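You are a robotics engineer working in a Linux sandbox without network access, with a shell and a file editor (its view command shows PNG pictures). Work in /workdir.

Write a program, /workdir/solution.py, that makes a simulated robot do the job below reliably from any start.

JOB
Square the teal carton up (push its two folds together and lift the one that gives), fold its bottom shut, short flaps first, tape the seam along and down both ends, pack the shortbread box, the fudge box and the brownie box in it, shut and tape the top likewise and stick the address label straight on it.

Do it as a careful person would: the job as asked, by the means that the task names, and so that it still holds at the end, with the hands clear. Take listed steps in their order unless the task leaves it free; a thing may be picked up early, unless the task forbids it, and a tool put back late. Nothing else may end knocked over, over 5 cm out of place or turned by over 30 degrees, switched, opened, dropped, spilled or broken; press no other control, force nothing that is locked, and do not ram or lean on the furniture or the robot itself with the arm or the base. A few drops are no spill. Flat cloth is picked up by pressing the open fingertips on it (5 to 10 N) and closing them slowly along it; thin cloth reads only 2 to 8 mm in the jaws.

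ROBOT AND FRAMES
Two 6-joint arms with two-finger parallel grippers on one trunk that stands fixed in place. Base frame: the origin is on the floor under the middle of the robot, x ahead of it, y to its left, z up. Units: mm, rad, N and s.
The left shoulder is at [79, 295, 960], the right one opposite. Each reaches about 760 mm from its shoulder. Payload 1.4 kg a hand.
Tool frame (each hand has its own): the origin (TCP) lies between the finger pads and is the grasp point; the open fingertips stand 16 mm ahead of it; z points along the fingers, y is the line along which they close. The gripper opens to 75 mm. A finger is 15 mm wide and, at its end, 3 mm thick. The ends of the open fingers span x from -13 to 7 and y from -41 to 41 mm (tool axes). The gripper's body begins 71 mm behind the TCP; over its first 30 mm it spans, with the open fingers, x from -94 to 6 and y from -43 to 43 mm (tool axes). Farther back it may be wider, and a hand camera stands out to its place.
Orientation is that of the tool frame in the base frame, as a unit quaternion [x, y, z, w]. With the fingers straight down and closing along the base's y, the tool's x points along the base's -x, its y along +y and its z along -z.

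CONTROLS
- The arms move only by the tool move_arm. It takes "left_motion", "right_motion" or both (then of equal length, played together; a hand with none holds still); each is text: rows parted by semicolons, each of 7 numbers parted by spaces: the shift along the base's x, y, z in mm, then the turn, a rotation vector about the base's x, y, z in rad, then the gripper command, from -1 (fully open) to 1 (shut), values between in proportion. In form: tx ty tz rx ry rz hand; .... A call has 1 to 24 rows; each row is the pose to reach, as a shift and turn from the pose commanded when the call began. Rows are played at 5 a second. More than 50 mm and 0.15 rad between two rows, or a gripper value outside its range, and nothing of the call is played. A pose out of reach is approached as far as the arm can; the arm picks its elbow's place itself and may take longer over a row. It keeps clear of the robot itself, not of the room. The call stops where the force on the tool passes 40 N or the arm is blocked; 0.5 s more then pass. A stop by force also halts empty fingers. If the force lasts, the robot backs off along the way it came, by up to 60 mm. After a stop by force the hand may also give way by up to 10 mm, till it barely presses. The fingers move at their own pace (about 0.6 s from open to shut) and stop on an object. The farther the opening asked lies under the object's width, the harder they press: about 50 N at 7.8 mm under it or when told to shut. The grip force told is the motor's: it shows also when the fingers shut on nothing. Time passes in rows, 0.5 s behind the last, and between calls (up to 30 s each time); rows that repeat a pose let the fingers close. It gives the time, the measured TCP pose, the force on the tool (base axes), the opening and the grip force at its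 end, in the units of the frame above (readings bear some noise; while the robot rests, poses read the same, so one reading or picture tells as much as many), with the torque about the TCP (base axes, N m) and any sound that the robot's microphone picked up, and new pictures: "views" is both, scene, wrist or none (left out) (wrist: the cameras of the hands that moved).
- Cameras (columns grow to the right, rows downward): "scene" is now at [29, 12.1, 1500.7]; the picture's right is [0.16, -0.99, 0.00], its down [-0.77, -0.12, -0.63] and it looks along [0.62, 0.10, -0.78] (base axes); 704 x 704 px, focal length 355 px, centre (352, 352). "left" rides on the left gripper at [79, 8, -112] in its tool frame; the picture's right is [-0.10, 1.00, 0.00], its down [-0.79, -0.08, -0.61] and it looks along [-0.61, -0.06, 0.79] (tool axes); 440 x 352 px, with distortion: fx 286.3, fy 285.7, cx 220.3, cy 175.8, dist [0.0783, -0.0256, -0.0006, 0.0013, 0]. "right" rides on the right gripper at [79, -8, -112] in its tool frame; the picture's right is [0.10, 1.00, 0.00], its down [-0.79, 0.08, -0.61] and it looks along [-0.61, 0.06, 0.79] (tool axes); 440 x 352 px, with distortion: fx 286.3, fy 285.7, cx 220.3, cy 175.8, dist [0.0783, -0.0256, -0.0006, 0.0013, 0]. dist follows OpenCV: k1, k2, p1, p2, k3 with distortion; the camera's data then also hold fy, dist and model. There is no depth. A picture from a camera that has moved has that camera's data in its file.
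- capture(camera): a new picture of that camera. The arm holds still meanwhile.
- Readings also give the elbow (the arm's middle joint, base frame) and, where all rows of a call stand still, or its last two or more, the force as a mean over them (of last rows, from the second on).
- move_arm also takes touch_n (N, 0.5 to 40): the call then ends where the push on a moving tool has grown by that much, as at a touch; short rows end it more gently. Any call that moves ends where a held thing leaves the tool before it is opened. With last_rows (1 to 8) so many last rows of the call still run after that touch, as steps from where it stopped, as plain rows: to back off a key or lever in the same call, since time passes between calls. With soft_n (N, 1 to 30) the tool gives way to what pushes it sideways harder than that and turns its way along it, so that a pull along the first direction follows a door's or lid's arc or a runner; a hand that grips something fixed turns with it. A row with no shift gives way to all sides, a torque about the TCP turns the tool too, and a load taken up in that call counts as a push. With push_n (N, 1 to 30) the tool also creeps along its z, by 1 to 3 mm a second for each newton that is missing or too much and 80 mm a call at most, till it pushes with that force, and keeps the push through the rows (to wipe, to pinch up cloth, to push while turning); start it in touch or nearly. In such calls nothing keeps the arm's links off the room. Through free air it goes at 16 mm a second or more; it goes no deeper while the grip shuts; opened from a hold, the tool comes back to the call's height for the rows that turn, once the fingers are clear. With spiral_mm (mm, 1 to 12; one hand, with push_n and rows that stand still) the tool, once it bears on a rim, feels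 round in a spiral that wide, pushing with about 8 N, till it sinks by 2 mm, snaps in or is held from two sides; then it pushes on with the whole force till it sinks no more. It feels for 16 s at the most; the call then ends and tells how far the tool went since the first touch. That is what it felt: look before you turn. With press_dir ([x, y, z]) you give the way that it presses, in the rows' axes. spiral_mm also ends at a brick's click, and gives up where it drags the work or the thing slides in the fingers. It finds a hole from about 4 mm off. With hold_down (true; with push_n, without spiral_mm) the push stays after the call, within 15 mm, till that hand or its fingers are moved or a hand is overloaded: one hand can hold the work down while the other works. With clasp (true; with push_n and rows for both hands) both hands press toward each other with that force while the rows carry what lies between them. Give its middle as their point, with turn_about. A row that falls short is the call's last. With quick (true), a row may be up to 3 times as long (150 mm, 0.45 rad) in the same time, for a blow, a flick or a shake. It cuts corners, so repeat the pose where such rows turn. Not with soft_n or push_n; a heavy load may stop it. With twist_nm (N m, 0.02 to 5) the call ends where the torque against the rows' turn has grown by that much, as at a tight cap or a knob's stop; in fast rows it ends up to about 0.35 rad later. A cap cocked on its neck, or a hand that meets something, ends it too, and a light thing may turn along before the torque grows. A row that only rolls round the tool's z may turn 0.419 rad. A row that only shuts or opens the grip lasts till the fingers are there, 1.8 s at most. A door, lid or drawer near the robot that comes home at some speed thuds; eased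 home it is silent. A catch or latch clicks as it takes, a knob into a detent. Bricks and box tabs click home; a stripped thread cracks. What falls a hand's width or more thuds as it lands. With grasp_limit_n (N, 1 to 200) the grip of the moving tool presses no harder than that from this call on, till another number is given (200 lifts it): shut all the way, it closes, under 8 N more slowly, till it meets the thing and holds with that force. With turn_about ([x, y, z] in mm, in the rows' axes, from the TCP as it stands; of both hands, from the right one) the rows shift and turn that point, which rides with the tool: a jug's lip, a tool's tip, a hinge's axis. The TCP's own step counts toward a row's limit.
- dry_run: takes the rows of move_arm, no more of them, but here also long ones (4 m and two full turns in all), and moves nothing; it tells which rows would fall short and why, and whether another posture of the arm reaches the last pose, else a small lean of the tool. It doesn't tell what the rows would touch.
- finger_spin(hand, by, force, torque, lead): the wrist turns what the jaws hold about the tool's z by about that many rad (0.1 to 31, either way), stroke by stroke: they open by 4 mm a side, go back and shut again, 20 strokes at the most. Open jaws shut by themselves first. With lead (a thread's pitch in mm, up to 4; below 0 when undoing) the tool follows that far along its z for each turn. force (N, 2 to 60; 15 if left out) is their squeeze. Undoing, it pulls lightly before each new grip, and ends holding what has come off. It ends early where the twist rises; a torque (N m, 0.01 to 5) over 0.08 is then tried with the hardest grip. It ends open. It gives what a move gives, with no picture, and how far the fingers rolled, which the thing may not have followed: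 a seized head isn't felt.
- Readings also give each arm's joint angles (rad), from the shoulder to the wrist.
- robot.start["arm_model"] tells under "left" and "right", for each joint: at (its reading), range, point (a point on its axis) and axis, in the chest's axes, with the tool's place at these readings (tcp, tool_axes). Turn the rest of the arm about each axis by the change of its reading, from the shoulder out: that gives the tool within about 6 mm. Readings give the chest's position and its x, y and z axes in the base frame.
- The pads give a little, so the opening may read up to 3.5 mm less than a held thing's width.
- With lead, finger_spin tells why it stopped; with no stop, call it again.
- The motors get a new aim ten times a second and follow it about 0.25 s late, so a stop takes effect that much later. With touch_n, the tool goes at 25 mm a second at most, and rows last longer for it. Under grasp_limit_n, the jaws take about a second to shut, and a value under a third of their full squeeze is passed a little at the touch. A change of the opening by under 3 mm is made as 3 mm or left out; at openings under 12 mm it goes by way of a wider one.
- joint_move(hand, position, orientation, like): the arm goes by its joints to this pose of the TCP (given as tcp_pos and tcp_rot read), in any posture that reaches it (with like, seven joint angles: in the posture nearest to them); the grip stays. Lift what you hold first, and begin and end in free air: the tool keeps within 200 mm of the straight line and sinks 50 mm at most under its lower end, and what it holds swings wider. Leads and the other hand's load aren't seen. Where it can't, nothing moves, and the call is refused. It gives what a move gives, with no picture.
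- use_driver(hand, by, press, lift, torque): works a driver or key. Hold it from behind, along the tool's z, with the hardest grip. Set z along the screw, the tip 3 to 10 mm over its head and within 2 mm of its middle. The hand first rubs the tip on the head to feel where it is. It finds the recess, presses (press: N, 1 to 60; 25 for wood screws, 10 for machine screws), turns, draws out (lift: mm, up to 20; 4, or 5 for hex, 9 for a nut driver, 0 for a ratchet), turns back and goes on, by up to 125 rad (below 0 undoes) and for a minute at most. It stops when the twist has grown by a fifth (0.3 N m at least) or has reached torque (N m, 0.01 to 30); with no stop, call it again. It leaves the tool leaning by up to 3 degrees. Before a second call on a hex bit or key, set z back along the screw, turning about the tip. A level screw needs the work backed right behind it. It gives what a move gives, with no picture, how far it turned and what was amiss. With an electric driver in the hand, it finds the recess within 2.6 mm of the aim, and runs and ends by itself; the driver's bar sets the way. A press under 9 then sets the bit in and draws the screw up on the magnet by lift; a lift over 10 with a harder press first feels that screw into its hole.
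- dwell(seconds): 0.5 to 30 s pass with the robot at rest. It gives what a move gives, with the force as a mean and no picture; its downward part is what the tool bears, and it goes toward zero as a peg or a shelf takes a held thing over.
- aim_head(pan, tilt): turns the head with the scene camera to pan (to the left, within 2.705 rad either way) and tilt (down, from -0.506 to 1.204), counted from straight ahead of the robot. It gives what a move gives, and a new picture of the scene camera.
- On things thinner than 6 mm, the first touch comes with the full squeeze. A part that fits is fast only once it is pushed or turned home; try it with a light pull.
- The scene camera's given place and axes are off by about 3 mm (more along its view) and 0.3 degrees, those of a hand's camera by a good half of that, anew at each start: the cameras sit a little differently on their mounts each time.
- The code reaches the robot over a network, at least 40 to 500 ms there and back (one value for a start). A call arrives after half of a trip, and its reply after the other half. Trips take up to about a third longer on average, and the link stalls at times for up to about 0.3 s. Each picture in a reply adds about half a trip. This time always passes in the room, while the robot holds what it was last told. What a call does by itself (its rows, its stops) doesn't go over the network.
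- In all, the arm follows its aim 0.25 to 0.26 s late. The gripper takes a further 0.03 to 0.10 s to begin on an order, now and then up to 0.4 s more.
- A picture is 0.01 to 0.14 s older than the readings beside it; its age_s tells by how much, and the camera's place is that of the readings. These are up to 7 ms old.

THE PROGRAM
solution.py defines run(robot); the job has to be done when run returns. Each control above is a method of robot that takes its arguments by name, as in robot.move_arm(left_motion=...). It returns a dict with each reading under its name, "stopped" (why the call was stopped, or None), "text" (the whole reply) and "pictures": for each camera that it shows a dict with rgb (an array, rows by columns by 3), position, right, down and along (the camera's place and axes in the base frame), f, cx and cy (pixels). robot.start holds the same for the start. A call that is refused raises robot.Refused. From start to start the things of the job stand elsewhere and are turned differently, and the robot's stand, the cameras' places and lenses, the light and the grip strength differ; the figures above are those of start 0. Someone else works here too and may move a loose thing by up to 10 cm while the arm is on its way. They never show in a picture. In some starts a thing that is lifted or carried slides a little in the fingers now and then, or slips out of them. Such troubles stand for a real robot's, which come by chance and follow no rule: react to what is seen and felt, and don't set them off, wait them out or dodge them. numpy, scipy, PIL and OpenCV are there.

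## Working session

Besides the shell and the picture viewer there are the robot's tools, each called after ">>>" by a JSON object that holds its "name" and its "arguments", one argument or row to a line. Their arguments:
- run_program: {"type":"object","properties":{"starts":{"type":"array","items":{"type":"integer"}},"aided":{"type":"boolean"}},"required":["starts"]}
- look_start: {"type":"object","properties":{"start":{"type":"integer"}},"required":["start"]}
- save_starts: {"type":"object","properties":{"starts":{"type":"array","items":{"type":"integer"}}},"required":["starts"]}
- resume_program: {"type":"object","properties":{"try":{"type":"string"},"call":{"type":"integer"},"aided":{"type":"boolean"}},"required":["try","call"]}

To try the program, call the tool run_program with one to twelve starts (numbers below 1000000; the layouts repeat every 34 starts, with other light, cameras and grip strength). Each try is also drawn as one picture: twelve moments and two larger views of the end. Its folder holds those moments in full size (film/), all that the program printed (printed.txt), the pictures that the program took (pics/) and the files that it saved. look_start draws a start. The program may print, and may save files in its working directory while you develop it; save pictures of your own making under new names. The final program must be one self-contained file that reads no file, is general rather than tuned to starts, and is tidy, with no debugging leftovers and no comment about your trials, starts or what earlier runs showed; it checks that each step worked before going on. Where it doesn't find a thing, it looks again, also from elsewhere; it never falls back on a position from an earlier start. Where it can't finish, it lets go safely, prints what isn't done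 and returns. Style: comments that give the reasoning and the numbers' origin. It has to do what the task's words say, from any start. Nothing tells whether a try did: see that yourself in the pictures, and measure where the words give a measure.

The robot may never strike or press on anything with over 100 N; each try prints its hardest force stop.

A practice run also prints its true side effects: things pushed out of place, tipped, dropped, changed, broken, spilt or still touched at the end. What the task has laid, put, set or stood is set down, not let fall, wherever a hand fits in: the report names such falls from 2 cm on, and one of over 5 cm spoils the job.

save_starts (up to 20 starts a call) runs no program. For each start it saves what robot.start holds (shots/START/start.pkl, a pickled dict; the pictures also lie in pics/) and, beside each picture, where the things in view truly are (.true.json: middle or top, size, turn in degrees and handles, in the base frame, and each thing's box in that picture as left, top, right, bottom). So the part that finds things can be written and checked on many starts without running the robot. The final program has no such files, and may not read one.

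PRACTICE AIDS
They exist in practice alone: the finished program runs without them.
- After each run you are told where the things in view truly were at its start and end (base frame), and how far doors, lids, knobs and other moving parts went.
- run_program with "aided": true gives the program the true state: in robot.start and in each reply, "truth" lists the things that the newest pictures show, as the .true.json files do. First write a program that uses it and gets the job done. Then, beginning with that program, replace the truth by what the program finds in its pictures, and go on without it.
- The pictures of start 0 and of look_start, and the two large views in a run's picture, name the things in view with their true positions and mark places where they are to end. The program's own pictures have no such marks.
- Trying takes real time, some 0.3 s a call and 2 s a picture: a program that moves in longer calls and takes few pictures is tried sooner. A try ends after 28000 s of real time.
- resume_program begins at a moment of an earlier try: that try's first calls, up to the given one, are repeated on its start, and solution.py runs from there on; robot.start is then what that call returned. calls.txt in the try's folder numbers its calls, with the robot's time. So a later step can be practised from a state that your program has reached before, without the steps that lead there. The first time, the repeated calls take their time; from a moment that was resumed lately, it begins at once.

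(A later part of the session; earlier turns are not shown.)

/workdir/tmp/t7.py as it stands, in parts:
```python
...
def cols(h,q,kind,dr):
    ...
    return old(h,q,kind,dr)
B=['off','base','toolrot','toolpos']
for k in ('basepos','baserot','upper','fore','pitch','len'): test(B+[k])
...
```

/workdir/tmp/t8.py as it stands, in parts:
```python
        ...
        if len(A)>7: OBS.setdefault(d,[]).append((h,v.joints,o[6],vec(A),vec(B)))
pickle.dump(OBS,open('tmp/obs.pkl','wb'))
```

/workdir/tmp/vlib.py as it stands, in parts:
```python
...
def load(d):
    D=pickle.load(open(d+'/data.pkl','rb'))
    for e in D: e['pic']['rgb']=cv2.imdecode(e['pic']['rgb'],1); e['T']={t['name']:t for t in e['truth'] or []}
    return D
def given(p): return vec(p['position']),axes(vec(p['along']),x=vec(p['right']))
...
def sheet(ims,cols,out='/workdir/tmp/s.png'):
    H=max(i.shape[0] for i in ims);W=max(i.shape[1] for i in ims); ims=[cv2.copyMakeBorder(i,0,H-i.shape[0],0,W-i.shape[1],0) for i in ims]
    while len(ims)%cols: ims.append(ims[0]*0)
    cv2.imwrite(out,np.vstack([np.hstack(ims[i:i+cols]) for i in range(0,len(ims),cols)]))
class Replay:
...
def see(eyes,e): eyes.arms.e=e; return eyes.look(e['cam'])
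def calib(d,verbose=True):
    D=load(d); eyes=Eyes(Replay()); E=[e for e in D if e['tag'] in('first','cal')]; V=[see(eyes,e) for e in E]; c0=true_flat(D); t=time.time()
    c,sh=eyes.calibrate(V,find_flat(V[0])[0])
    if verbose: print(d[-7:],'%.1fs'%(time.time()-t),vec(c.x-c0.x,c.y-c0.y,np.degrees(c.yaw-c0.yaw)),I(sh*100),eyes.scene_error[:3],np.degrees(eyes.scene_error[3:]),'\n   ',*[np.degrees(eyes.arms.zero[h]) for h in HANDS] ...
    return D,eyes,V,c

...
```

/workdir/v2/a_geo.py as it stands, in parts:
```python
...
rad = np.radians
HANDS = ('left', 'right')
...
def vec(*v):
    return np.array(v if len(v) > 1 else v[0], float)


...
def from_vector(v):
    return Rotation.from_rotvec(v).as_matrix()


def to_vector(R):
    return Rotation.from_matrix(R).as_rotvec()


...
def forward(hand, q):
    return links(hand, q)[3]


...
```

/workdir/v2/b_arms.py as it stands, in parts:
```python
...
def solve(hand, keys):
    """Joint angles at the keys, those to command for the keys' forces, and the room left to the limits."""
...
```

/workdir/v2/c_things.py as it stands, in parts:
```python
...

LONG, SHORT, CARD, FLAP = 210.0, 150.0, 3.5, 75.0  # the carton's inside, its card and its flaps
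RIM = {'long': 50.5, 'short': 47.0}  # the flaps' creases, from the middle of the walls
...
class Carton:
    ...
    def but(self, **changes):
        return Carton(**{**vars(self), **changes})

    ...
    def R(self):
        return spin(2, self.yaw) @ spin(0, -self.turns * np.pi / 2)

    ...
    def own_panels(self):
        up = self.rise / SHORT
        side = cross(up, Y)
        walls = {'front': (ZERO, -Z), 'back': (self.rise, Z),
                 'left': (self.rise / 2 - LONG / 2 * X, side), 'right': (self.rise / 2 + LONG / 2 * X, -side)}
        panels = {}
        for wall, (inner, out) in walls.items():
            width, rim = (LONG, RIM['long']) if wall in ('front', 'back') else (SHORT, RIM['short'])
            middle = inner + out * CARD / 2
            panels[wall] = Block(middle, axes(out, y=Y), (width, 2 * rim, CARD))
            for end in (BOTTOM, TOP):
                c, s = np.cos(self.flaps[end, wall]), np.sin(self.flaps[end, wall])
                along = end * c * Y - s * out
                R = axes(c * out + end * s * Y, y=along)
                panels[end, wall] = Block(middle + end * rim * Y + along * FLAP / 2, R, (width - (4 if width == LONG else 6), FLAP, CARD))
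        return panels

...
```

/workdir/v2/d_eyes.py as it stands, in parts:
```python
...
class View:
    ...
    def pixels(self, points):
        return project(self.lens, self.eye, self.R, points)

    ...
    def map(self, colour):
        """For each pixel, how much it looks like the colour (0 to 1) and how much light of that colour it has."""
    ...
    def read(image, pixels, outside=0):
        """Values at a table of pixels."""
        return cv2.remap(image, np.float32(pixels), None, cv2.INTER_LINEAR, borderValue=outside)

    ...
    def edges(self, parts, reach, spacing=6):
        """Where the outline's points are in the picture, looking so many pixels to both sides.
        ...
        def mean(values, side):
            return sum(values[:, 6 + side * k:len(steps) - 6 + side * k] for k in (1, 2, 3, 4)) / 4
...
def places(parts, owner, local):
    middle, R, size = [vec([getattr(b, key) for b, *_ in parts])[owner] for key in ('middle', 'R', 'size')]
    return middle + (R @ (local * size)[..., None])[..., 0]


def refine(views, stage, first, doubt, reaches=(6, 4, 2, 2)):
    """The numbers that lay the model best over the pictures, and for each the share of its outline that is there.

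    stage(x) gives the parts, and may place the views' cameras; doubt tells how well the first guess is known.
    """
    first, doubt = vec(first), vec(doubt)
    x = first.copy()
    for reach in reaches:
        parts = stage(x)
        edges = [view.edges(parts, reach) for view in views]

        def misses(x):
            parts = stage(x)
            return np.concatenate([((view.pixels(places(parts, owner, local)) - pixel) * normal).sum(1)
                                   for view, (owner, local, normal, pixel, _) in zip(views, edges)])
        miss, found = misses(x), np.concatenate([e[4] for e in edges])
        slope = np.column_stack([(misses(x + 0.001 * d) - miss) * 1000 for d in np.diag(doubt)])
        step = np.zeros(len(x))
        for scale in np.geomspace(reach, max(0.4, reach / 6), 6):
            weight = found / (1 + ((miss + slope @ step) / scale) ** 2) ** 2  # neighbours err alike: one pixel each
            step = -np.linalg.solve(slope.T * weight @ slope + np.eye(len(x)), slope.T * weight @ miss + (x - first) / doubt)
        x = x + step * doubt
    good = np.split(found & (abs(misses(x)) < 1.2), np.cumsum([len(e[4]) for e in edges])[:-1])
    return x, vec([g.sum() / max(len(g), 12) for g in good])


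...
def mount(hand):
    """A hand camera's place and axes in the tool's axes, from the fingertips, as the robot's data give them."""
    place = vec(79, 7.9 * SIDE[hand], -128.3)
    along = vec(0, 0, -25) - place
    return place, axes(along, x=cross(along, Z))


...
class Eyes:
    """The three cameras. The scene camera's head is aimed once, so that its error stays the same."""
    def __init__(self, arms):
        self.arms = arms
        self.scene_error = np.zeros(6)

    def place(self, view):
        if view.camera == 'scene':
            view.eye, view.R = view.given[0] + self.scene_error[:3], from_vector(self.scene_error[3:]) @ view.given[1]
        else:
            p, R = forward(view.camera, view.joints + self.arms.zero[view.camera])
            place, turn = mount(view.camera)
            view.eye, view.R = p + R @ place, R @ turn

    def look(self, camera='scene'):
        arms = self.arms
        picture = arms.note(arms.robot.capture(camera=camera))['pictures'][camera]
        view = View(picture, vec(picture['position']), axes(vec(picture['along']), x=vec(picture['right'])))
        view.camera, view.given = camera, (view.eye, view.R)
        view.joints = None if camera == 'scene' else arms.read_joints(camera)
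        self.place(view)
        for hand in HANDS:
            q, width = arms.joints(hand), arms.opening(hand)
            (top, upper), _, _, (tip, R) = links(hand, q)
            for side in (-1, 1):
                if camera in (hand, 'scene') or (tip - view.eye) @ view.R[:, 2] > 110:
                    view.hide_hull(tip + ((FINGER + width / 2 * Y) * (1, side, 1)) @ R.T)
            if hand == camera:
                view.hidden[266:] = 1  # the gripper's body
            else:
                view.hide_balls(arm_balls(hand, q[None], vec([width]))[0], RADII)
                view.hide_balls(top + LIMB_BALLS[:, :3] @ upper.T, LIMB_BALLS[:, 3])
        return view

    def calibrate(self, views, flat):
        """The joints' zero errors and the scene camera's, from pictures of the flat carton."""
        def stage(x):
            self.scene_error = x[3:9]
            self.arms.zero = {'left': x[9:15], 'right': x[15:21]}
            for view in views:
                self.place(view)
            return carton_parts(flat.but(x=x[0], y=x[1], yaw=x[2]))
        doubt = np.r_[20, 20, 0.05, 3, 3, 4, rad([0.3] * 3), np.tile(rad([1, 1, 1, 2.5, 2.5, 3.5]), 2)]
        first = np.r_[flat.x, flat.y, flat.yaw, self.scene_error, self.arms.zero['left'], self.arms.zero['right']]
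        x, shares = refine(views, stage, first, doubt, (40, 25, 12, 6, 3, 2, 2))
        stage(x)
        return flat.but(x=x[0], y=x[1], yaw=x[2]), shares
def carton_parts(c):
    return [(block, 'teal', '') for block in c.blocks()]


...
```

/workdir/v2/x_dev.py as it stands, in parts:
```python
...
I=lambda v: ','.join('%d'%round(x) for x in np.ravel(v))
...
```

```bash
cd /workdir; cat > tmp/t9.py <<'EOF'
src=open('/workdir/tmp/t7.py').read(); exec(src[:src.index("B=['off'")]); OBS=pickle.load(open('tmp/obs.pkl','rb')); OBS={d:o for d,o in OBS.items() if '075' in d}
np.set_printoptions(precision=1)
def test(kinds,shared=[],show=False,sig=0.2,geo=0.7):
    W=lambda ks: sum(cols('left',np.ones(6),c,np.ones(6)).shape[1] for c in ks); k=W(kinds); G=15+W(shared); S=3+2*k; A=[];B=[]
    for i,d in enumerate(OBS):
        for h,q,dr,J,b in OBS[d]:
            a=np.zeros((len(b),G+S*len(OBS))); a[:,:15]=J[:,9:]*geo; b=b-J[:,9:20]@vec([1,-1,-0.3,0,0,1,-1,-0.3,0,0,0]); o=G+S*i; a[:,o:o+3]=J[:,6:9]*(0.4,0.4,0.003); o+=3+k*(h=='right')
            if shared: a[:,15:G]=J[:,:6]@np.hstack([cols(h,q,c,dr) for c in shared])
            a[:,o:o+k]=J[:,:6]@np.hstack([cols(h,q,c,dr) for c in kinds]); A.append(a/sig); B.append(b/sig)
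    A=np.vstack(A);B=np.concatenate(B); w=np.ones(len(B))
    for it in range(6):
        M=A.T*w@A+np.eye(A.shape[1]); s=np.linalg.solve(M,A.T*w@B); r=A@s-B; w=1/(1+(r/3)**2)
    print('%-40s|%-30s med %.2f rms %.2f evidence %.0f'%(' '.join(kinds),' '.join(shared),np.median(abs(r))*sig,r.std()*sig,(9*np.log(1+(r/3)**2)).sum()+s@s+np.linalg.slogdet(M)[1]))
    if show:
        print('geo',(geo*s[:15]),'shared',s[15:G])
        for i,d in enumerate(OBS):
            for j in (0,1): o=G+S*i+3+k*j; print(d[-2:],'lr'[j],(3*s[o:o+6]),s[o+6:o+k])
EOF
cat > tmp/t10.py <<'EOF'
exec(open('/workdir/tmp/t9.py').read())
ALL=['dir','toolrot','toolpos','base6','flex','lash','scale','ecc','len']
for where in (0,1):
  for k in ALL: test(['off']+[k]*where,[k]*(1-where))
test(['off'],ALL[:6],True)
test(['off','dir','flex'],ALL[:6],True)
EOF
python3 tmp/t10.py
```

```text
off                                     |dir                            med 0.65 rms 1.39 evidence 13096
off                                     |toolrot                        med 0.68 rms 1.32 evidence 12708
off                                     |toolpos                        med 0.67 rms 1.41 evidence 12963
off                                     |base6                          med 0.69 rms 1.44 evidence 13207
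off                                     |flex                           med 0.63 rms 1.31 evidence 12409
off                                     |lash                           med 0.66 rms 1.36 evidence 12860
off                                     |scale                          med 0.62 rms 1.35 evidence 12535
off                                     |ecc                            med 0.61 rms 1.29 evidence 12021
off                                     |len                            med 0.74 rms 1.47 evidence 13653
off dir                                 |                               med 0.40 rms 1.22 evidence 9738
off toolrot                             |                               med 0.50 rms 1.03 evidence 10280
off toolpos                             |                               med 0.45 rms 1.02 evidence 9381
off base6                               |                               med 0.48 rms 1.10 evidence 9505
off flex                                |                               med 0.44 rms 1.17 evidence 9910
off lash                                |                               med 0.52 rms 1.24 evidence 11406
off scale                               |                               med 0.42 rms 1.12 evidence 9749
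off ecc                                 |                               med 0.33 rms 1.05 evidence 8430
off len                                 |                               med 0.58 rms 1.46 evidence 12085
off                                     |dir toolrot toolpos base6 flex lash med 0.40 rms 1.03 evidence 9538
geo [-3.5 -3.5  2.  -1.1 -1.7  2.1 -3.7  1.8  1.3  0.7 -2.7 -0.2  0.2  0.4 -3.9] shared [-0.2 -0.1 -0.  -0.1 -0.1 -0.1 -0.  -0.3 -0.4 -0.2 -0.2 -0.   1.1  1.7 -2.   0.  -1.1 -0.3  0.7  0.4  0.2  0.  -0.8  0.1  0.1  0.6]
24 l [ 0.2 -0.7  0.9 -0.3 -1.8 -3.7] []
24 r [-0.4 -0.1  0.2  1.3  0.  -0.1] []
39 l [-1.3  0.5 -1.4  1.3  0.9  0.3] []
39 r [-0.8  0.5 -0.2  3.2 -0.2 -3.7] []
48 l [ 0.2 -0.6  0.6  2.6  1.2  0.4] []
48 r [ 0.8 -0.2  0.2  0.9  0.   2.3] []
65 l [-0.4 -0.8  0.6 -1.2 -0.  -1.9] []
65 r [-0.7  0.   0.3 -0.6 -0.1  2.4] []
off dir flex                            |dir toolrot toolpos base6 flex lash med 0.22 rms 0.77 evidence 6285
geo [-1.4 -1.5  1.   0.5 -0.1  1.3 -1.6  1.   0.1 -0.4 -1.2 -0.6 -0.2 -0.4 -0.5] shared [-0.2 -0.1  0.  -0.1 -0.1 -0.1 -0.  -0.3 -0.4  0.1 -0.  -0.3  1.8  1.  -0.6 -0.1 -0.8 -0.2  0.5  0.2  0.1  0.  -0.5  0.2  0.1  0.4]
24 l [ 0.3 -0.8  1.7 -0.3 -2.  -3.6] [ 0.5  0.   0.2  0.4  0.6 -0.1 -0.2  0.3 -0.4  0.   0. ]
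24 r [-0.1 -0.6  0.7  1.  -0.1  0.1] [-0.1 -0.1  0.1  0.2  0.3 -0.   0.3 -0.   0.2  0.3 -0.2]
39 l [-1.   0.2  0.8  0.9  1.1  0.3] [-0.  -0.2 -0.2 -0.1 -0.4 -0.6 -0.2 -0.7  0.2  0.2 -0.2]
39 r [-0.1  1.5 -1.   3.  -0.  -3.3] [-0.1 -0.1 -0.3 -0.4 -0.2  0.4 -0.4  0.2  0.3 -0.3  0.3]
48 l [0.4 1.2 0.1 2.9 1.  0.5] [-0.2 -0.2 -0.1 -0.  -0.2  0.1 -0.5 -0.6  0.3 -0.2 -0.1]
48 r [ 0.5 -0.3 -0.1  0.5 -0.2  1.7] [-0.2  0.1 -0.1 -0.7 -0.2 -0.2  0.2  0.9 -0.5 -0.5 -0.3]
65 l [-0.8 -1.3  1.  -0.5  0.2 -1.8] [-0.   0.1  0.4  0.3  0.3  0.3  0.5  0.1 -0.4  0.2  0.3]
65 r [-0.8 -1.8  2.1 -1.7 -0.1  2.8] [ 0.   0.3  0.1  0.3 -0.2  0.   0.9  0.1  0.5  0.3 -0.2]
```

```bash
cd /workdir; cat > tmp/t4.py <<'EOF'
exec(open('/workdir/tmp/vlib.py').read())
ims=[]
for d in sorted(glob.glob('runs/075*'))+['runs/074_start45','runs/074_start9']:
    D=load(d); eyes=Eyes(Replay())
    for h in HANDS:
        V=[see(eyes,e) for e in D if e['cam']==h]; v=V[0]; p,R=forward(h,v.joints); px=v.pixels(vec([p+R@vec(0,s*37.5,0) for s in(-1,1)]))
        im=np.uint8(np.clip(np.max([w.rgb.mean(2) for w in V],0),0,255)); 
        for c in px:
            x,y=np.int32(c.round())-16; t=cv2.resize(im[y:y+32,x:x+32],None,fx=6,fy=6,interpolation=cv2.INTER_CUBIC); t=cv2.cvtColor(t,8); cv2.drawMarker(t,tuple(np.int32((c-(x,y)+0.5)*6).tolist()),(0,0,255),0,10); ims.append(t)
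sheet(ims,8)
EOF
python3 tmp/t4.py
```

```text
(no output)
```

View /workdir/tmp/s.png

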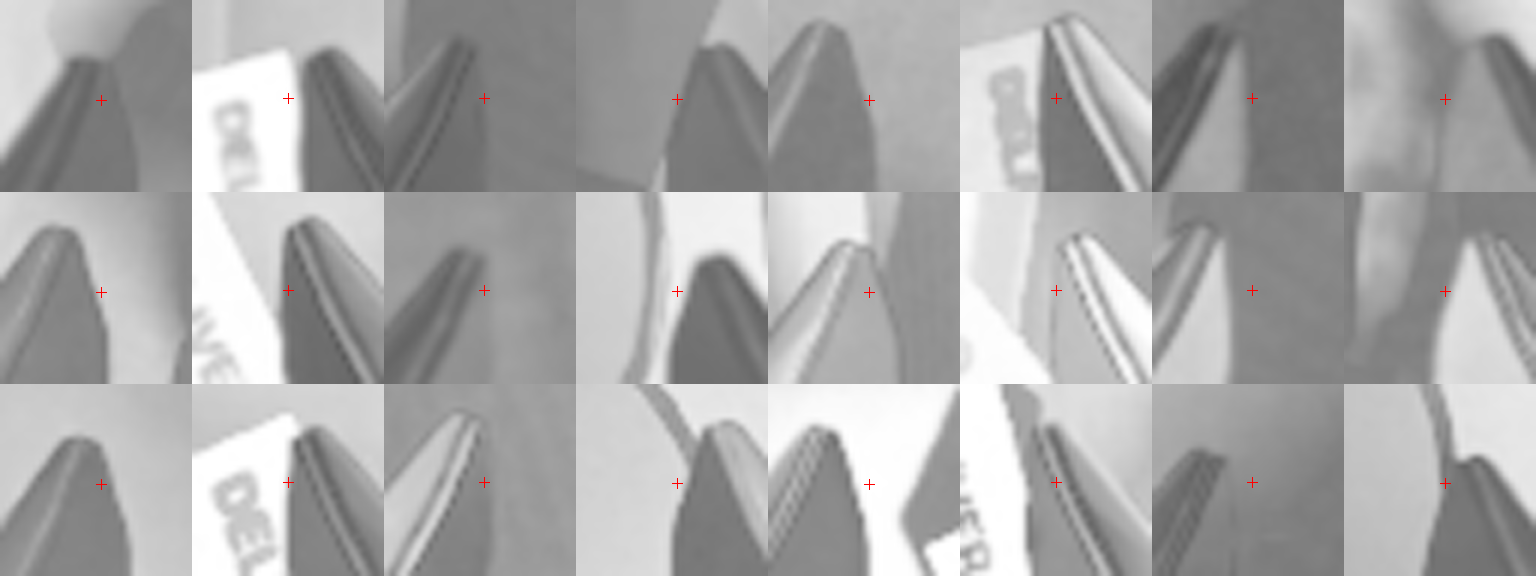

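```bash
cd /workdir; python3 - <<'EOF'
s=open('v2/c_things.py').read()
s=s.replace("210.0, 150.0, 3.5, 75.0","210.0, 150.0, 3.5, 76.0").replace("(width, 2 * rim, CARD))","(width + CARD, 2 * rim, CARD))").replace("(width - (4 if width == LONG else 6), FLAP, CARD)","(width - 6, FLAP, CARD)")
open('v2/c_things.py','w').write(s)
s=open('v2/d_eyes.py').read()
s=s.replace("self.scene_error = np.zeros(6)","self.error = {camera: np.zeros(6) for camera in ('scene',) + HANDS}  # of each one's place and axes")
a=s.index("        if view.camera == 'scene':"); b=s.index("    def look(")
s=s[:a]+'''        (eye, R), error = view.given, self.error[view.camera]
        if view.camera != 'scene':
            tip, tool = forward(view.camera, view.joints + self.arms.zero[view.camera])
            place, turn = mount(view.camera)
            eye, R = tip + tool @ place, tool @ turn
        view.eye, view.R = eye + R @ error[:3], R @ from_vector(error[3:])

'''+s[b:]
a=s.index("        def stage(x):\n            self.scene_error"); b=s.index("        stage(x)\n        return flat")
s=s[:a]+'''        def stage(x):
            self.error['scene'], self.error['left'], self.error['right'], self.arms.zero['left'], self.arms.zero['right'] = x[3:].reshape(5, 6)
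            for view in views:
                self.place(view)
            return carton_parts(flat.but(x=x[0], y=x[1], yaw=x[2]))
        camera, joints = np.r_[2, 2, 3, rad([0.25] * 3)], rad([1, 1, 1, 2.5, 2.5, 3.5])
        doubt = np.r_[20, 20, 0.05, camera, 0.6 * camera, 0.6 * camera, joints, joints]
        first = np.r_[flat.x, flat.y, flat.yaw, np.zeros(30)]
        x, shares = refine(views, stage, first, doubt, (40, 30, 20, 12, 8, 6, 5), 1.5)
'''+s[b:]
s=s.replace("def refine(views, stage, first, doubt, reaches=(6, 4, 2, 2)):","def refine(views, stage, first, doubt, reaches, grain=0.5):")
s=s.replace("np.geomspace(reach, max(0.4, reach / 6), 6)","np.geomspace(reach, max(grain, reach / 4), 6)")
s=s.replace("weight = found / (1 + ((miss + slope @ step) / scale) ** 2) ** 2  # neighbours err alike: one pixel each","weight = found / (1 + ((miss + slope @ step) / scale) ** 2) / (3 * grain) ** 2  # neighbours err alike")
s=s.replace("(abs(misses(x)) < 1.2)","(abs(misses(x)) < 2.4 * grain)").replace("along = vec(0, 0, -25) - place","along = vec(0, 0, -25.6) - place")
open('v2/d_eyes.py','w').write(s)
s=open('tmp/vlib.py').read()
s=s.replace("eyes.scene_error[:3],np.degrees(eyes.scene_error[3:])","*[e[:3].round(1) for e in eyes.error.values()]")
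open('tmp/vlib.py','w').write(s)
EOF
cat > tmp/t1.py <<'EOF'
exec(open('/workdir/tmp/vlib.py').read())
M={h:[] for h in HANDS}
for d in sorted(glob.glob('runs/075_*'))+['runs/074_start'+n for n in ('24','45','9')]:
    D,eyes,V,c=calib(d); parts=carton_parts(c); r=[]
    for v in V:
        o,l,n,px,f=v.edges(parts,6); m=((v.pixels(places(parts,o,l))-px)*n).sum(1)[f]; r.append(np.sqrt(np.mean(m**2)))
    print('    rms',I(vec(r)*10))
    for e in D:
        if e['cam']!='scene': h=e['cam']; M[h].append(np.degrees(to_vector((forward(h,e['q'][h])[1]@mount(h)[1]).T@given(e['pic'])[1])))
print([(np.mean(m,0),np.std(m,0)) for m in M.values()])
EOF
python3 tmp/t1.py | cut -c1-200
```

```text
start24 7.1s [-3.33 -9.42 -1.11] 100,100,100,100,100,100,96,98,99,98,86,100,98,100,100,100,98,100,100 [ 0.8 -0.5 -0.5] [ 0.6 -0.8 -1.7] [-0.2 -0.2  1. ] 
    [ 0.12  0.26  0.2   0.16 -1.71 -3.46] [-1.21 -0.53  0.69  1.39 -0.14 -0.77]
    rms 11,9,13,11,5,7,9,19,9,9,22,7,13,6,7,13,10,5,5
start39 7.0s [-11.31  -4.02  -0.35] 100,97,100,100,100,93,100,100,100,98,100,100,100,91,98,98,100,100,100 [ 1.9  1.6 -1.6] [ 0.9  1.3 -0.8] [-0.1  0.3  3.3] 
    [-0.6   0.24  0.55  1.04  0.78  0.52] [ 0.06 -0.07  0.37  2.96 -0.53 -3.42]
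    rms 14,7,10,5,7,21,8,9,6,12,10,5,11,11,13,18,10,15,9
start48 6.5s [-10.21   2.43   1.02] 100,100,100,100,97,100,100,100,100,100,100,100,100,100,94,97,100,98,78 [ 0.3  0.4 -0.8] [0.7 0.4 1.3] [-1.7 -0.5 -2.7] 
    [ 0.3  -0.18  0.71  3.42  0.67  0.15] [ 0.34 -0.44  0.54  0.87  0.03  0.74]
    rms 7,7,7,7,10,7,8,9,18,9,10,12,18,19,18,12,15,10,21
start65 6.7s [-3.94 -4.63 -0.56] 100,100,100,98,99,100,100,100,100,100,100,100,100,98,100,98,98,99,94 [ 0.9  0.4 -0.9] [ 0.4 -0.  -1. ] [0.3 0.8 0.6] 
    [-0.48 -0.12  0.9  -0.63  0.13 -1.53] [-0.84 -0.48  1.12 -1.05 -0.07  2.46]
    rms 6,13,9,9,12,6,8,17,5,13,10,17,12,11,8,10,15,6,8
start24 4.0s [-5.6  -7.75 -0.56] 100,100,100,100,100,98,100,100,100,100,100 [ 0.6 -0.3 -0.6] [ 0.3 -0.1 -0.1] [-1.4 -0.2  0.2] 
    [ 0.04 -0.35  0.86  0.07 -1.47 -4.01] [-1.15 -0.44  0.62  1.51  0.   -1.28]
    rms 9,9,7,10,3,10,6,7,7,9,9
start45 3.9s [-8.39  1.91  0.63] 100,95,100,100,97,100,97,100,100,100,97 [ 0.2  1.  -1.4] [ 0.1  0.1 -0.5] [-0.8  0.8 -0.2] 
    [ 0.69 -0.11  0.94  2.19  0.28 -0.33] [-0.08  0.34 -0.    1.14  1.01 -0.58]
    rms 8,11,9,5,11,7,16,11,5,6,5
_start9 4.2s [-1.94 -6.6  -1.52] 100,99,100,100,0,99,100,100,100,99,100 [ 0.5 -0.1 -0.5] [ 0.9 -0.7 -1.2] [ 0.8 -0.5 -0.5] 
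    [-1.11 -0.85  1.3  -3.19 -0.22 -5.34] [-1.8  -0.22  0.73  0.37  0.93 -0.49]
    rms 10,6,8,10,67,16,9,8,9,9,7
[(array([-0.04,  0.08, -0.08]), array([0.08, 0.07, 0.07])), (array([-0.03, -0.06,  0.09]), array([0.07, 0.07, 0.07]))]
```

```bash
cd /workdir; cat > tmp/t10.py <<'EOF'
exec(open('/workdir/tmp/t9.py').read())
old2=cols
def cols(h,q,kind,dr):
    if kind=='mount': return np.hstack([old2(h,q,'toolpos',dr)*0.5,old2(h,q,'toolrot',dr)*0.2])
    if kind=='dirs': return old2(h,q,'dir',dr)*0.3
    if kind=='flexs': return old2(h,q,'flex',dr)*0.3
    if kind=='lashs': return old2(h,q,'lash',dr)*0.2
    return old2(h,q,kind,dr)
import builtins
def t(k,s):
    out=[]; global print
    print=lambda *a: out.append(' '.join(map(str,a))); test(k,s,True,sig=0.5,geo=0.3); print=builtins.print; print(out[0]); print('   ',out[1][out[1].index('shared'):]); return out
t(['off','mount'],['dir'])
t(['off','mount'],['dir','flex'])
t(['off','mount'],['dir','flex','lash'])
t(['off','mount'],['dir','flex','lash','base6'])
t(['off','mount'],['dir','flex','lash','len'])
t(['off','mount','dirs'],['dir','flex','lash'])
t(['off','mount','flexs'],['dir','flex','lash'])
t(['off','mount','base6'],['dir','flex','lash'])
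t(['off','mount','scale'],['dir','flex','lash'])
o=t(['off','mount','dirs','flexs','lashs','len'],['dir','flex','lash']); print('\n'.join(o[2:]))
EOF
python3 tmp/t10.py
```

```text
off mount                               |dir                            med 0.42 rms 0.82 evidence 3234
    shared [-0.2 -0.   0.1 -0.1  0.1 -0.2]
off mount                               |dir flex                       med 0.39 rms 0.75 evidence 2967
    shared [-0.2  0.   0.1 -0.2 -0.1 -0.2 -0.   0.4  0.2 -0.1 -0.1]
off mount                               |dir flex lash                  med 0.38 rms 0.74 evidence 2961
    shared [-0.2  0.   0.  -0.1 -0.1 -0.2  0.   0.4  0.1 -0.2 -0.8  0.1  0.   0.4]
off mount                               |dir flex lash base6            med 0.33 rms 0.65 evidence 2497
    shared [-0.2  0.   0.1 -0.1 -0.1 -0.1  0.2  0.3  0.4  0.2 -0.4  0.   0.   0.2  0.6  1.  -0.1  0.  -1.  -0.2]
off mount                               |dir flex lash len              med 0.39 rms 0.72 evidence 2828
    shared [-0.2 -0.   0.1 -0.1 -0.1 -0.1 -0.4 -0.1  0.3 -0.1 -0.4  0.   0.   0.3  0.5 -1. ]
off mount dirs                          |dir flex lash                  med 0.32 rms 0.63 evidence 2659
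    shared [-0.2  0.   0.1 -0.2 -0.1 -0.3 -0.1  0.4  0.1 -0.2 -1.   0.1  0.   0.6]
off mount flexs                         |dir flex lash                  med 0.32 rms 0.62 evidence 2468
    shared [-0.2 -0.   0.1 -0.1 -0.1 -0.2 -0.3  0.4  0.  -0.2 -0.7  0.1  0.1  0.4]
off mount base6                         |dir flex lash                  med 0.25 rms 0.53 evidence 1925
    shared [-0.2 -0.   0.1 -0.1 -0.1 -0.2  0.1  0.3  0.2  0.1 -0.5  0.1  0.1  0.3]
off mount scale                         |dir flex lash                  med 0.31 rms 0.56 evidence 2282
    shared [-0.2 -0.   0.1 -0.  -0.1 -0.3  0.7  0.7 -0.4  0.  -0.9  0.1  0.1  0.5]
off mount dirs flexs lashs len          |dir flex lash                  med 0.22 rms 0.40 evidence 1999
    shared [-0.2 -0.1  0.  -0.1 -0.1 -0.1 -0.2  0.  -0.  -0.2 -0.5  0.1  0.1  0.4]
24 l [ 0.8 -0.5  0.5 -0.8 -1.6 -3.7] [ 1.5 -0.3 -1.2 -1.4 -0.9 -0.1  0.7 -0.  -0.2 -0.   0.9  0.5  2.1  0.4  2.   0.7  0.   0.9  0.7  0.3 -0.7 -0.9]
24 r [-0.3  1.1 -0.   1.1 -0.1 -0.8] [-1.  -0.3  2.4  1.2 -1.4  0.  -0.2  0.1  0.2  0.1  1.   0.3 -1.5 -0.5 -0.8 -0.  -0.4  0.3  0.8 -0.   1.3 -0.3]
39 l [-0.1  0.7  0.1  1.   1.1  0.9] [-1.6  0.9  1.  -0.6 -2.4 -0.1  0.2  0.  -0.4 -0.5 -1.9 -0.9  0.   0.1 -0.4  1.1  0.1  0.  -2.4 -0.1  0.  -0.4]
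39 r [ 0.6  1.1 -0.4  3.2 -0.6 -3.1] [-3.3  0.1  6.8 -2.6 -2.7 -0.1 -0.2 -0.2 -0.6 -0.8 -0.5  0.4 -1.8  0.3 -1.4 -1.5  0.5 -0.7  0.4  0.1  2.8  1.3]
48 l [0.7 0.7 0.1 3.2 0.7 1.3] [-1.6  1.   1.5 -3.1 -0.9 -0.1  0.2 -0.1  0.   0.3  0.5 -0.5 -0.7  0.4 -0.5 -0.6 -1.1 -0.6  0.4 -0.3  0.2  0.4]
48 r [-0.4  1.4 -0.4  0.3  0.   0.8] [ 0.8 -0.9  1.7  0.6 -2.2  0.1 -0.7 -0.2 -0.1 -1.1 -0.1  0.  -1.1  0.1 -0.6 -0.5  0.5 -0.7 -0.  -0.1  1.7 -0.6]
65 l [-0.3  0.1  0.4 -1.3  0.4 -1.7] [ 0.9  0.5 -1.  -0.7 -1.  -0.1 -0.   0.   1.2  1.   0.2  0.   1.8 -0.   1.   1.3  0.3 -0.  -0.   0.3 -0.2 -1.6]
65 r [-0.2 -0.5  1.  -1.2 -0.1  2.8] [-1.3  0.5  0.9  0.1 -1.2  0.  -0.   0.4 -0.1  1.1 -0.2  0.1  1.1 -0.8  0.7 -0.5 -0.   0.9  0.3 -0.2 -0.3 -0.3]
```

```bash
cd /workdir; ls v2; wc v2/*.py; cat v2/a_geo.py
```

```text
a_geo.py
b_arms.py
c1.py
c_things.py
d_eyes.py
e_steps.py
f_tape.py
g_pack.py
r1.py
r2.py
r3.py
r4.py
r5.py
r6.py
r7.py
r8.py
r9.py
x_dev.py
y1.py
y2.py
  195  1186  7244 v2/a_geo.py
  317  2009 15138 v2/b_arms.py
   37   127  2320 v2/c1.py
   78   453  3198 v2/c_things.py
  293  2205 15942 v2/d_eyes.py
  294  2265 14741 v2/e_steps.py
   82   597  3677 v2/f_tape.py
  110   879  5802 v2/g_pack.py
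    5    21   364 v2/r1.py
   17    52  1021 v2/r2.py
    6    16   299 v2/r3.py
   11    35   829 v2/r4.py
   20    71  1648 v2/r5.py
   12    49   873 v2/r6.py
   12    44   857 v2/r7.py
   20    76  1404 v2/r8.py
   15    55  1365 v2/r9.py
   83   345  4352 v2/x_dev.py
  130   488  9929 v2/y1.py
   90   420  7613 v2/y2.py
 1827 11393 98616 total
"""Make up, pack, tape and label the teal carton with two arms.

Units are mm, rad, N and s in the robot's base frame. A hand's pose is the
point midway between its fingertips together with its tool axes.
"""
import time

import cv2
import numpy as np
from scipy.optimize import least_squares
from scipy.spatial.distance import cdist
from scipy.spatial.transform import Rotation

X, Y, Z = np.eye(3)
ZERO = np.zeros(3)
rad = np.radians
HANDS = ('left', 'right')
SIDE = {'left': 1, 'right': -1}
TABLE = 740.0  # height of the table top


class Trouble(Exception):
    """A step did not come out as it should."""


# ---------------------------------------------------------------- geometry

def vec(*v):
    return np.array(v if len(v) > 1 else v[0], float)


def norm(v):
    return np.linalg.norm(v, axis=-1)


def unit(v):
    return np.asarray(v, float) / norm(v)[..., None]


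def cross(u, v):
    return vec(u[1] * v[2] - u[2] * v[1], u[2] * v[0] - u[0] * v[2], u[0] * v[1] - u[1] * v[0])


def wrap(angle, period=2 * np.pi):
    return (angle + period / 2) % period - period / 2


def spin(axis, angle):
    """Rotation matrices about the x (0), y (1) or z (2) axis; angle may be an array."""
    R = np.zeros(np.shape(angle) + (3, 3))
    i, j = (axis + 1) % 3, (axis + 2) % 3
    R[..., axis, axis] = 1
    R[..., i, i] = R[..., j, j] = np.cos(angle)
    R[..., j, i] = np.sin(angle)
    R[..., i, j] = -np.sin(angle)
    return R


def from_vector(v):
    return Rotation.from_rotvec(v).as_matrix()


def to_vector(R):
    return Rotation.from_matrix(R).as_rotvec()


def axes(z, x=None, y=None):
    """Axes with the given z, and x or y as near as may be to the given one."""
    z = unit(z)
    y = unit(cross(z, x) if y is None else y - (y @ z) * z)
    return np.column_stack([cross(y, z), y, z])


def heading(azimuth, dip=0.0):
    return vec(np.cos(azimuth) * np.cos(dip), np.sin(azimuth) * np.cos(dip), -np.sin(dip))


def azimuth(v):
    return np.arctan2(v[1], v[0])


class Block:
    """A box in space: middle, axes (columns) and full size."""

    def __init__(self, middle, R, size):
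        self.middle, self.R, self.size = vec(middle), R, vec(size)

    def distance(self, points):
        d = abs((points - self.middle) @ self.R) - self.size / 2
        return norm(np.maximum(d, 0)) + np.minimum(d.max(-1), 0)

    def at(self, *local):
        return self.middle + self.R @ vec(local)

    def corners(self):
        signs = vec([[i, j, k] for i in (-1, 1) for j in (-1, 1) for k in (-1, 1)])
        return self.middle + (signs * self.size / 2) @ self.R.T

    def placed(self, origin, R):
        return Block(origin + R @ self.middle, R @ self.R, self.size)


# -------------------------------------------------------------- kinematics
# Link lengths and ranges are those of robot.start["arm_model"]. The six angles
# used here are shoulder yaw, shoulder pitch, elbow, wrist pitch, wrist yaw, roll.

RANGE = vec([[-2.58, 3.01], [-1.535, 2.059], [0.035, 3.054], [-1.535, 1.535], [-1.535, 1.535], [-2.059, 2.059]])
UPPER, FORE = 264.0, np.hypot(245, 60)
TOOL = vec([[0, 0, 1], [0, 1, 0], [-1, 0, 0]])  # tool axes in the last link's
TIP = vec(44, 0, 182.3)  # fingertips from the wrist, in tool axes
AHEAD = 16.0  # fingertips ahead of the TCP


def shoulder(hand):
    return vec(60, 300 * SIDE[hand], 960)


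def links(hand, q):
    """Origin and axes of the upper arm, forearm, pitch link and tool for joint angles q."""
    q = np.asarray(q)
    R = spin(2, q[..., 0])
    top = shoulder(hand) + 20 * R[..., 0]
    R1 = R @ spin(1, q[..., 1])
    elbow = top + UPPER * R1[..., 2]
    R2 = R1 @ spin(1, q[..., 2] - np.pi / 2)
    pitch = elbow + R2 @ vec(245, 0, 60)
    R3 = R2 @ spin(1, q[..., 3])
    wrist = pitch + 74 * R3[..., 0]
    T = R3 @ spin(2, q[..., 4]) @ spin(0, q[..., 5]) @ TOOL
    return (top, R1), (elbow, R2), (pitch, R3), (wrist + T @ TIP, T)


def forward(hand, q):
    return links(hand, q)[3]


def inverse(hand, p, R):
    """Joint angles for poses, and how far (rad) each pose keeps from the nearest limit."""
    w = p - R @ TIP - shoulder(hand)
    yaw = np.arctan2(w[..., 1], w[..., 0])
    M = spin(2, -yaw) @ R
    wrist_yaw = np.arcsin(np.clip(M[..., 1, 2], -1, 1))
    pitch = np.arctan2(-M[..., 2, 2], M[..., 0, 2])
    out = np.hypot(w[..., 0], w[..., 1]) - 20 - 74 * np.cos(pitch)
    up = w[..., 2] + 74 * np.sin(pitch)
    d = np.maximum(np.hypot(out, up), 1)
    lift = np.arctan2(out, up) - np.arccos(np.clip((UPPER ** 2 + d * d - FORE ** 2) / (2 * UPPER * d), -1, 1))
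    slope = np.arctan2(UPPER * np.cos(lift) - up, out - UPPER * np.sin(lift)) + np.arctan2(60, 245)
    M = spin(2, -wrist_yaw) @ spin(1, -pitch) @ M
    roll = np.arctan2(M[..., 2, 1], M[..., 1, 1])
    q = np.stack([yaw, lift, wrap(slope - lift) + np.pi / 2, wrap(pitch - slope), wrist_yaw, roll], -1)
    room = np.minimum(q - RANGE[:, 0], RANGE[:, 1] - q).min(-1)
    return q, np.minimum(room, (UPPER + FORE - 2 - d) / 60)


def jacobian(hand, q):
    """Fingertip motion (m, rad) for each radian of each joint."""
    (top, R1), (elbow, _), (pitch, R3), (tip, T) = links(hand, q)
    wrist = tip - T @ TIP
    axis = np.stack([Z + 0 * tip] + [R1[..., 1]] * 3 + [R3[..., 2], T[..., 2]], -2)
    through = np.stack([shoulder(hand) + 0 * tip, top, elbow, pitch, wrist, wrist], -2)
    return np.concatenate([np.cross(axis, (tip[..., None, :] - through) / 1000), axis], -1)


def hand_shape():
    """Balls that cover the shut hand (tool axes, from the fingertips): x, y, z, radius, jaw."""
    balls = []
    # The finger is a wedge: upright on the camera's side, sloping on the other, thickening upward.
    for back, x0 in ((0, -8), (10, -15), (22, -25), (38, -40), (58, -62), (70, -92)):
        for x in np.linspace(x0, 6, 2 + int((6 - x0) / 25)):
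            balls += [(x, s * (3 + back * 0.29), -back, 0, s) for s in (-1, 1)]
    balls += [(x, y, -86, 12, 0) for x in np.linspace(-87, -3, 6) for y in (-34, -12, 12, 34) if x in (-87, -3) or abs(y) > 30]
    balls += [(-44, 0, z, 32, 0) for z in (-120, -150, -182)]
    balls += [(x, 0, -132, 8, 0) for x in (0, 20, 40, 60)] + [(85, y, -134, 17, 0) for y in (-8, 8)]  # camera
    return vec(balls)


HAND_BALLS = hand_shape()
FORE_BALLS = vec([[245, 0, 60, 50], [185, 0, 60, 42], [125, 0, 55, 42], [65, 0, 40, 48], [0, 0, 10, 58]])
PITCH_BALLS = vec([[81, 0, 72, 33], [51, 0, 70, 32], [74, 0, 45, 32], [66, 0, 2, 33], [24, 0, 30, 33]])
RADII = np.r_[HAND_BALLS[:, 3], FORE_BALLS[:, 3], PITCH_BALLS[:, 3]]
# How far each ball lies from the fingertips: the first centimetres are meant to touch the work.
BEHIND = np.r_[-HAND_BALLS[:, 2], np.full(10, 200.0)]


def arm_balls(hand, q, width):
    """Centres of the balls that cover hand, wrist and forearm, for rows of joint angles."""
    _, (elbow, R2), (pitch, R3), (tip, T) = links(hand, q)
    local = HAND_BALLS[:, :3] + np.multiply.outer(np.multiply.outer(width / 2, HAND_BALLS[:, 4]), Y)
    parts = (tip, T, local), (elbow, R2, FORE_BALLS[:, :3]), (pitch, R3, PITCH_BALLS[:, :3])
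    return np.concatenate([p[:, None] + b @ R.transpose(0, 2, 1) for p, R, b in parts], 1)


def arm_gap(left, right):
    return min((cdist(a, b) - RADII - RADII[:, None]).min() for a, b in zip(left, right))
```

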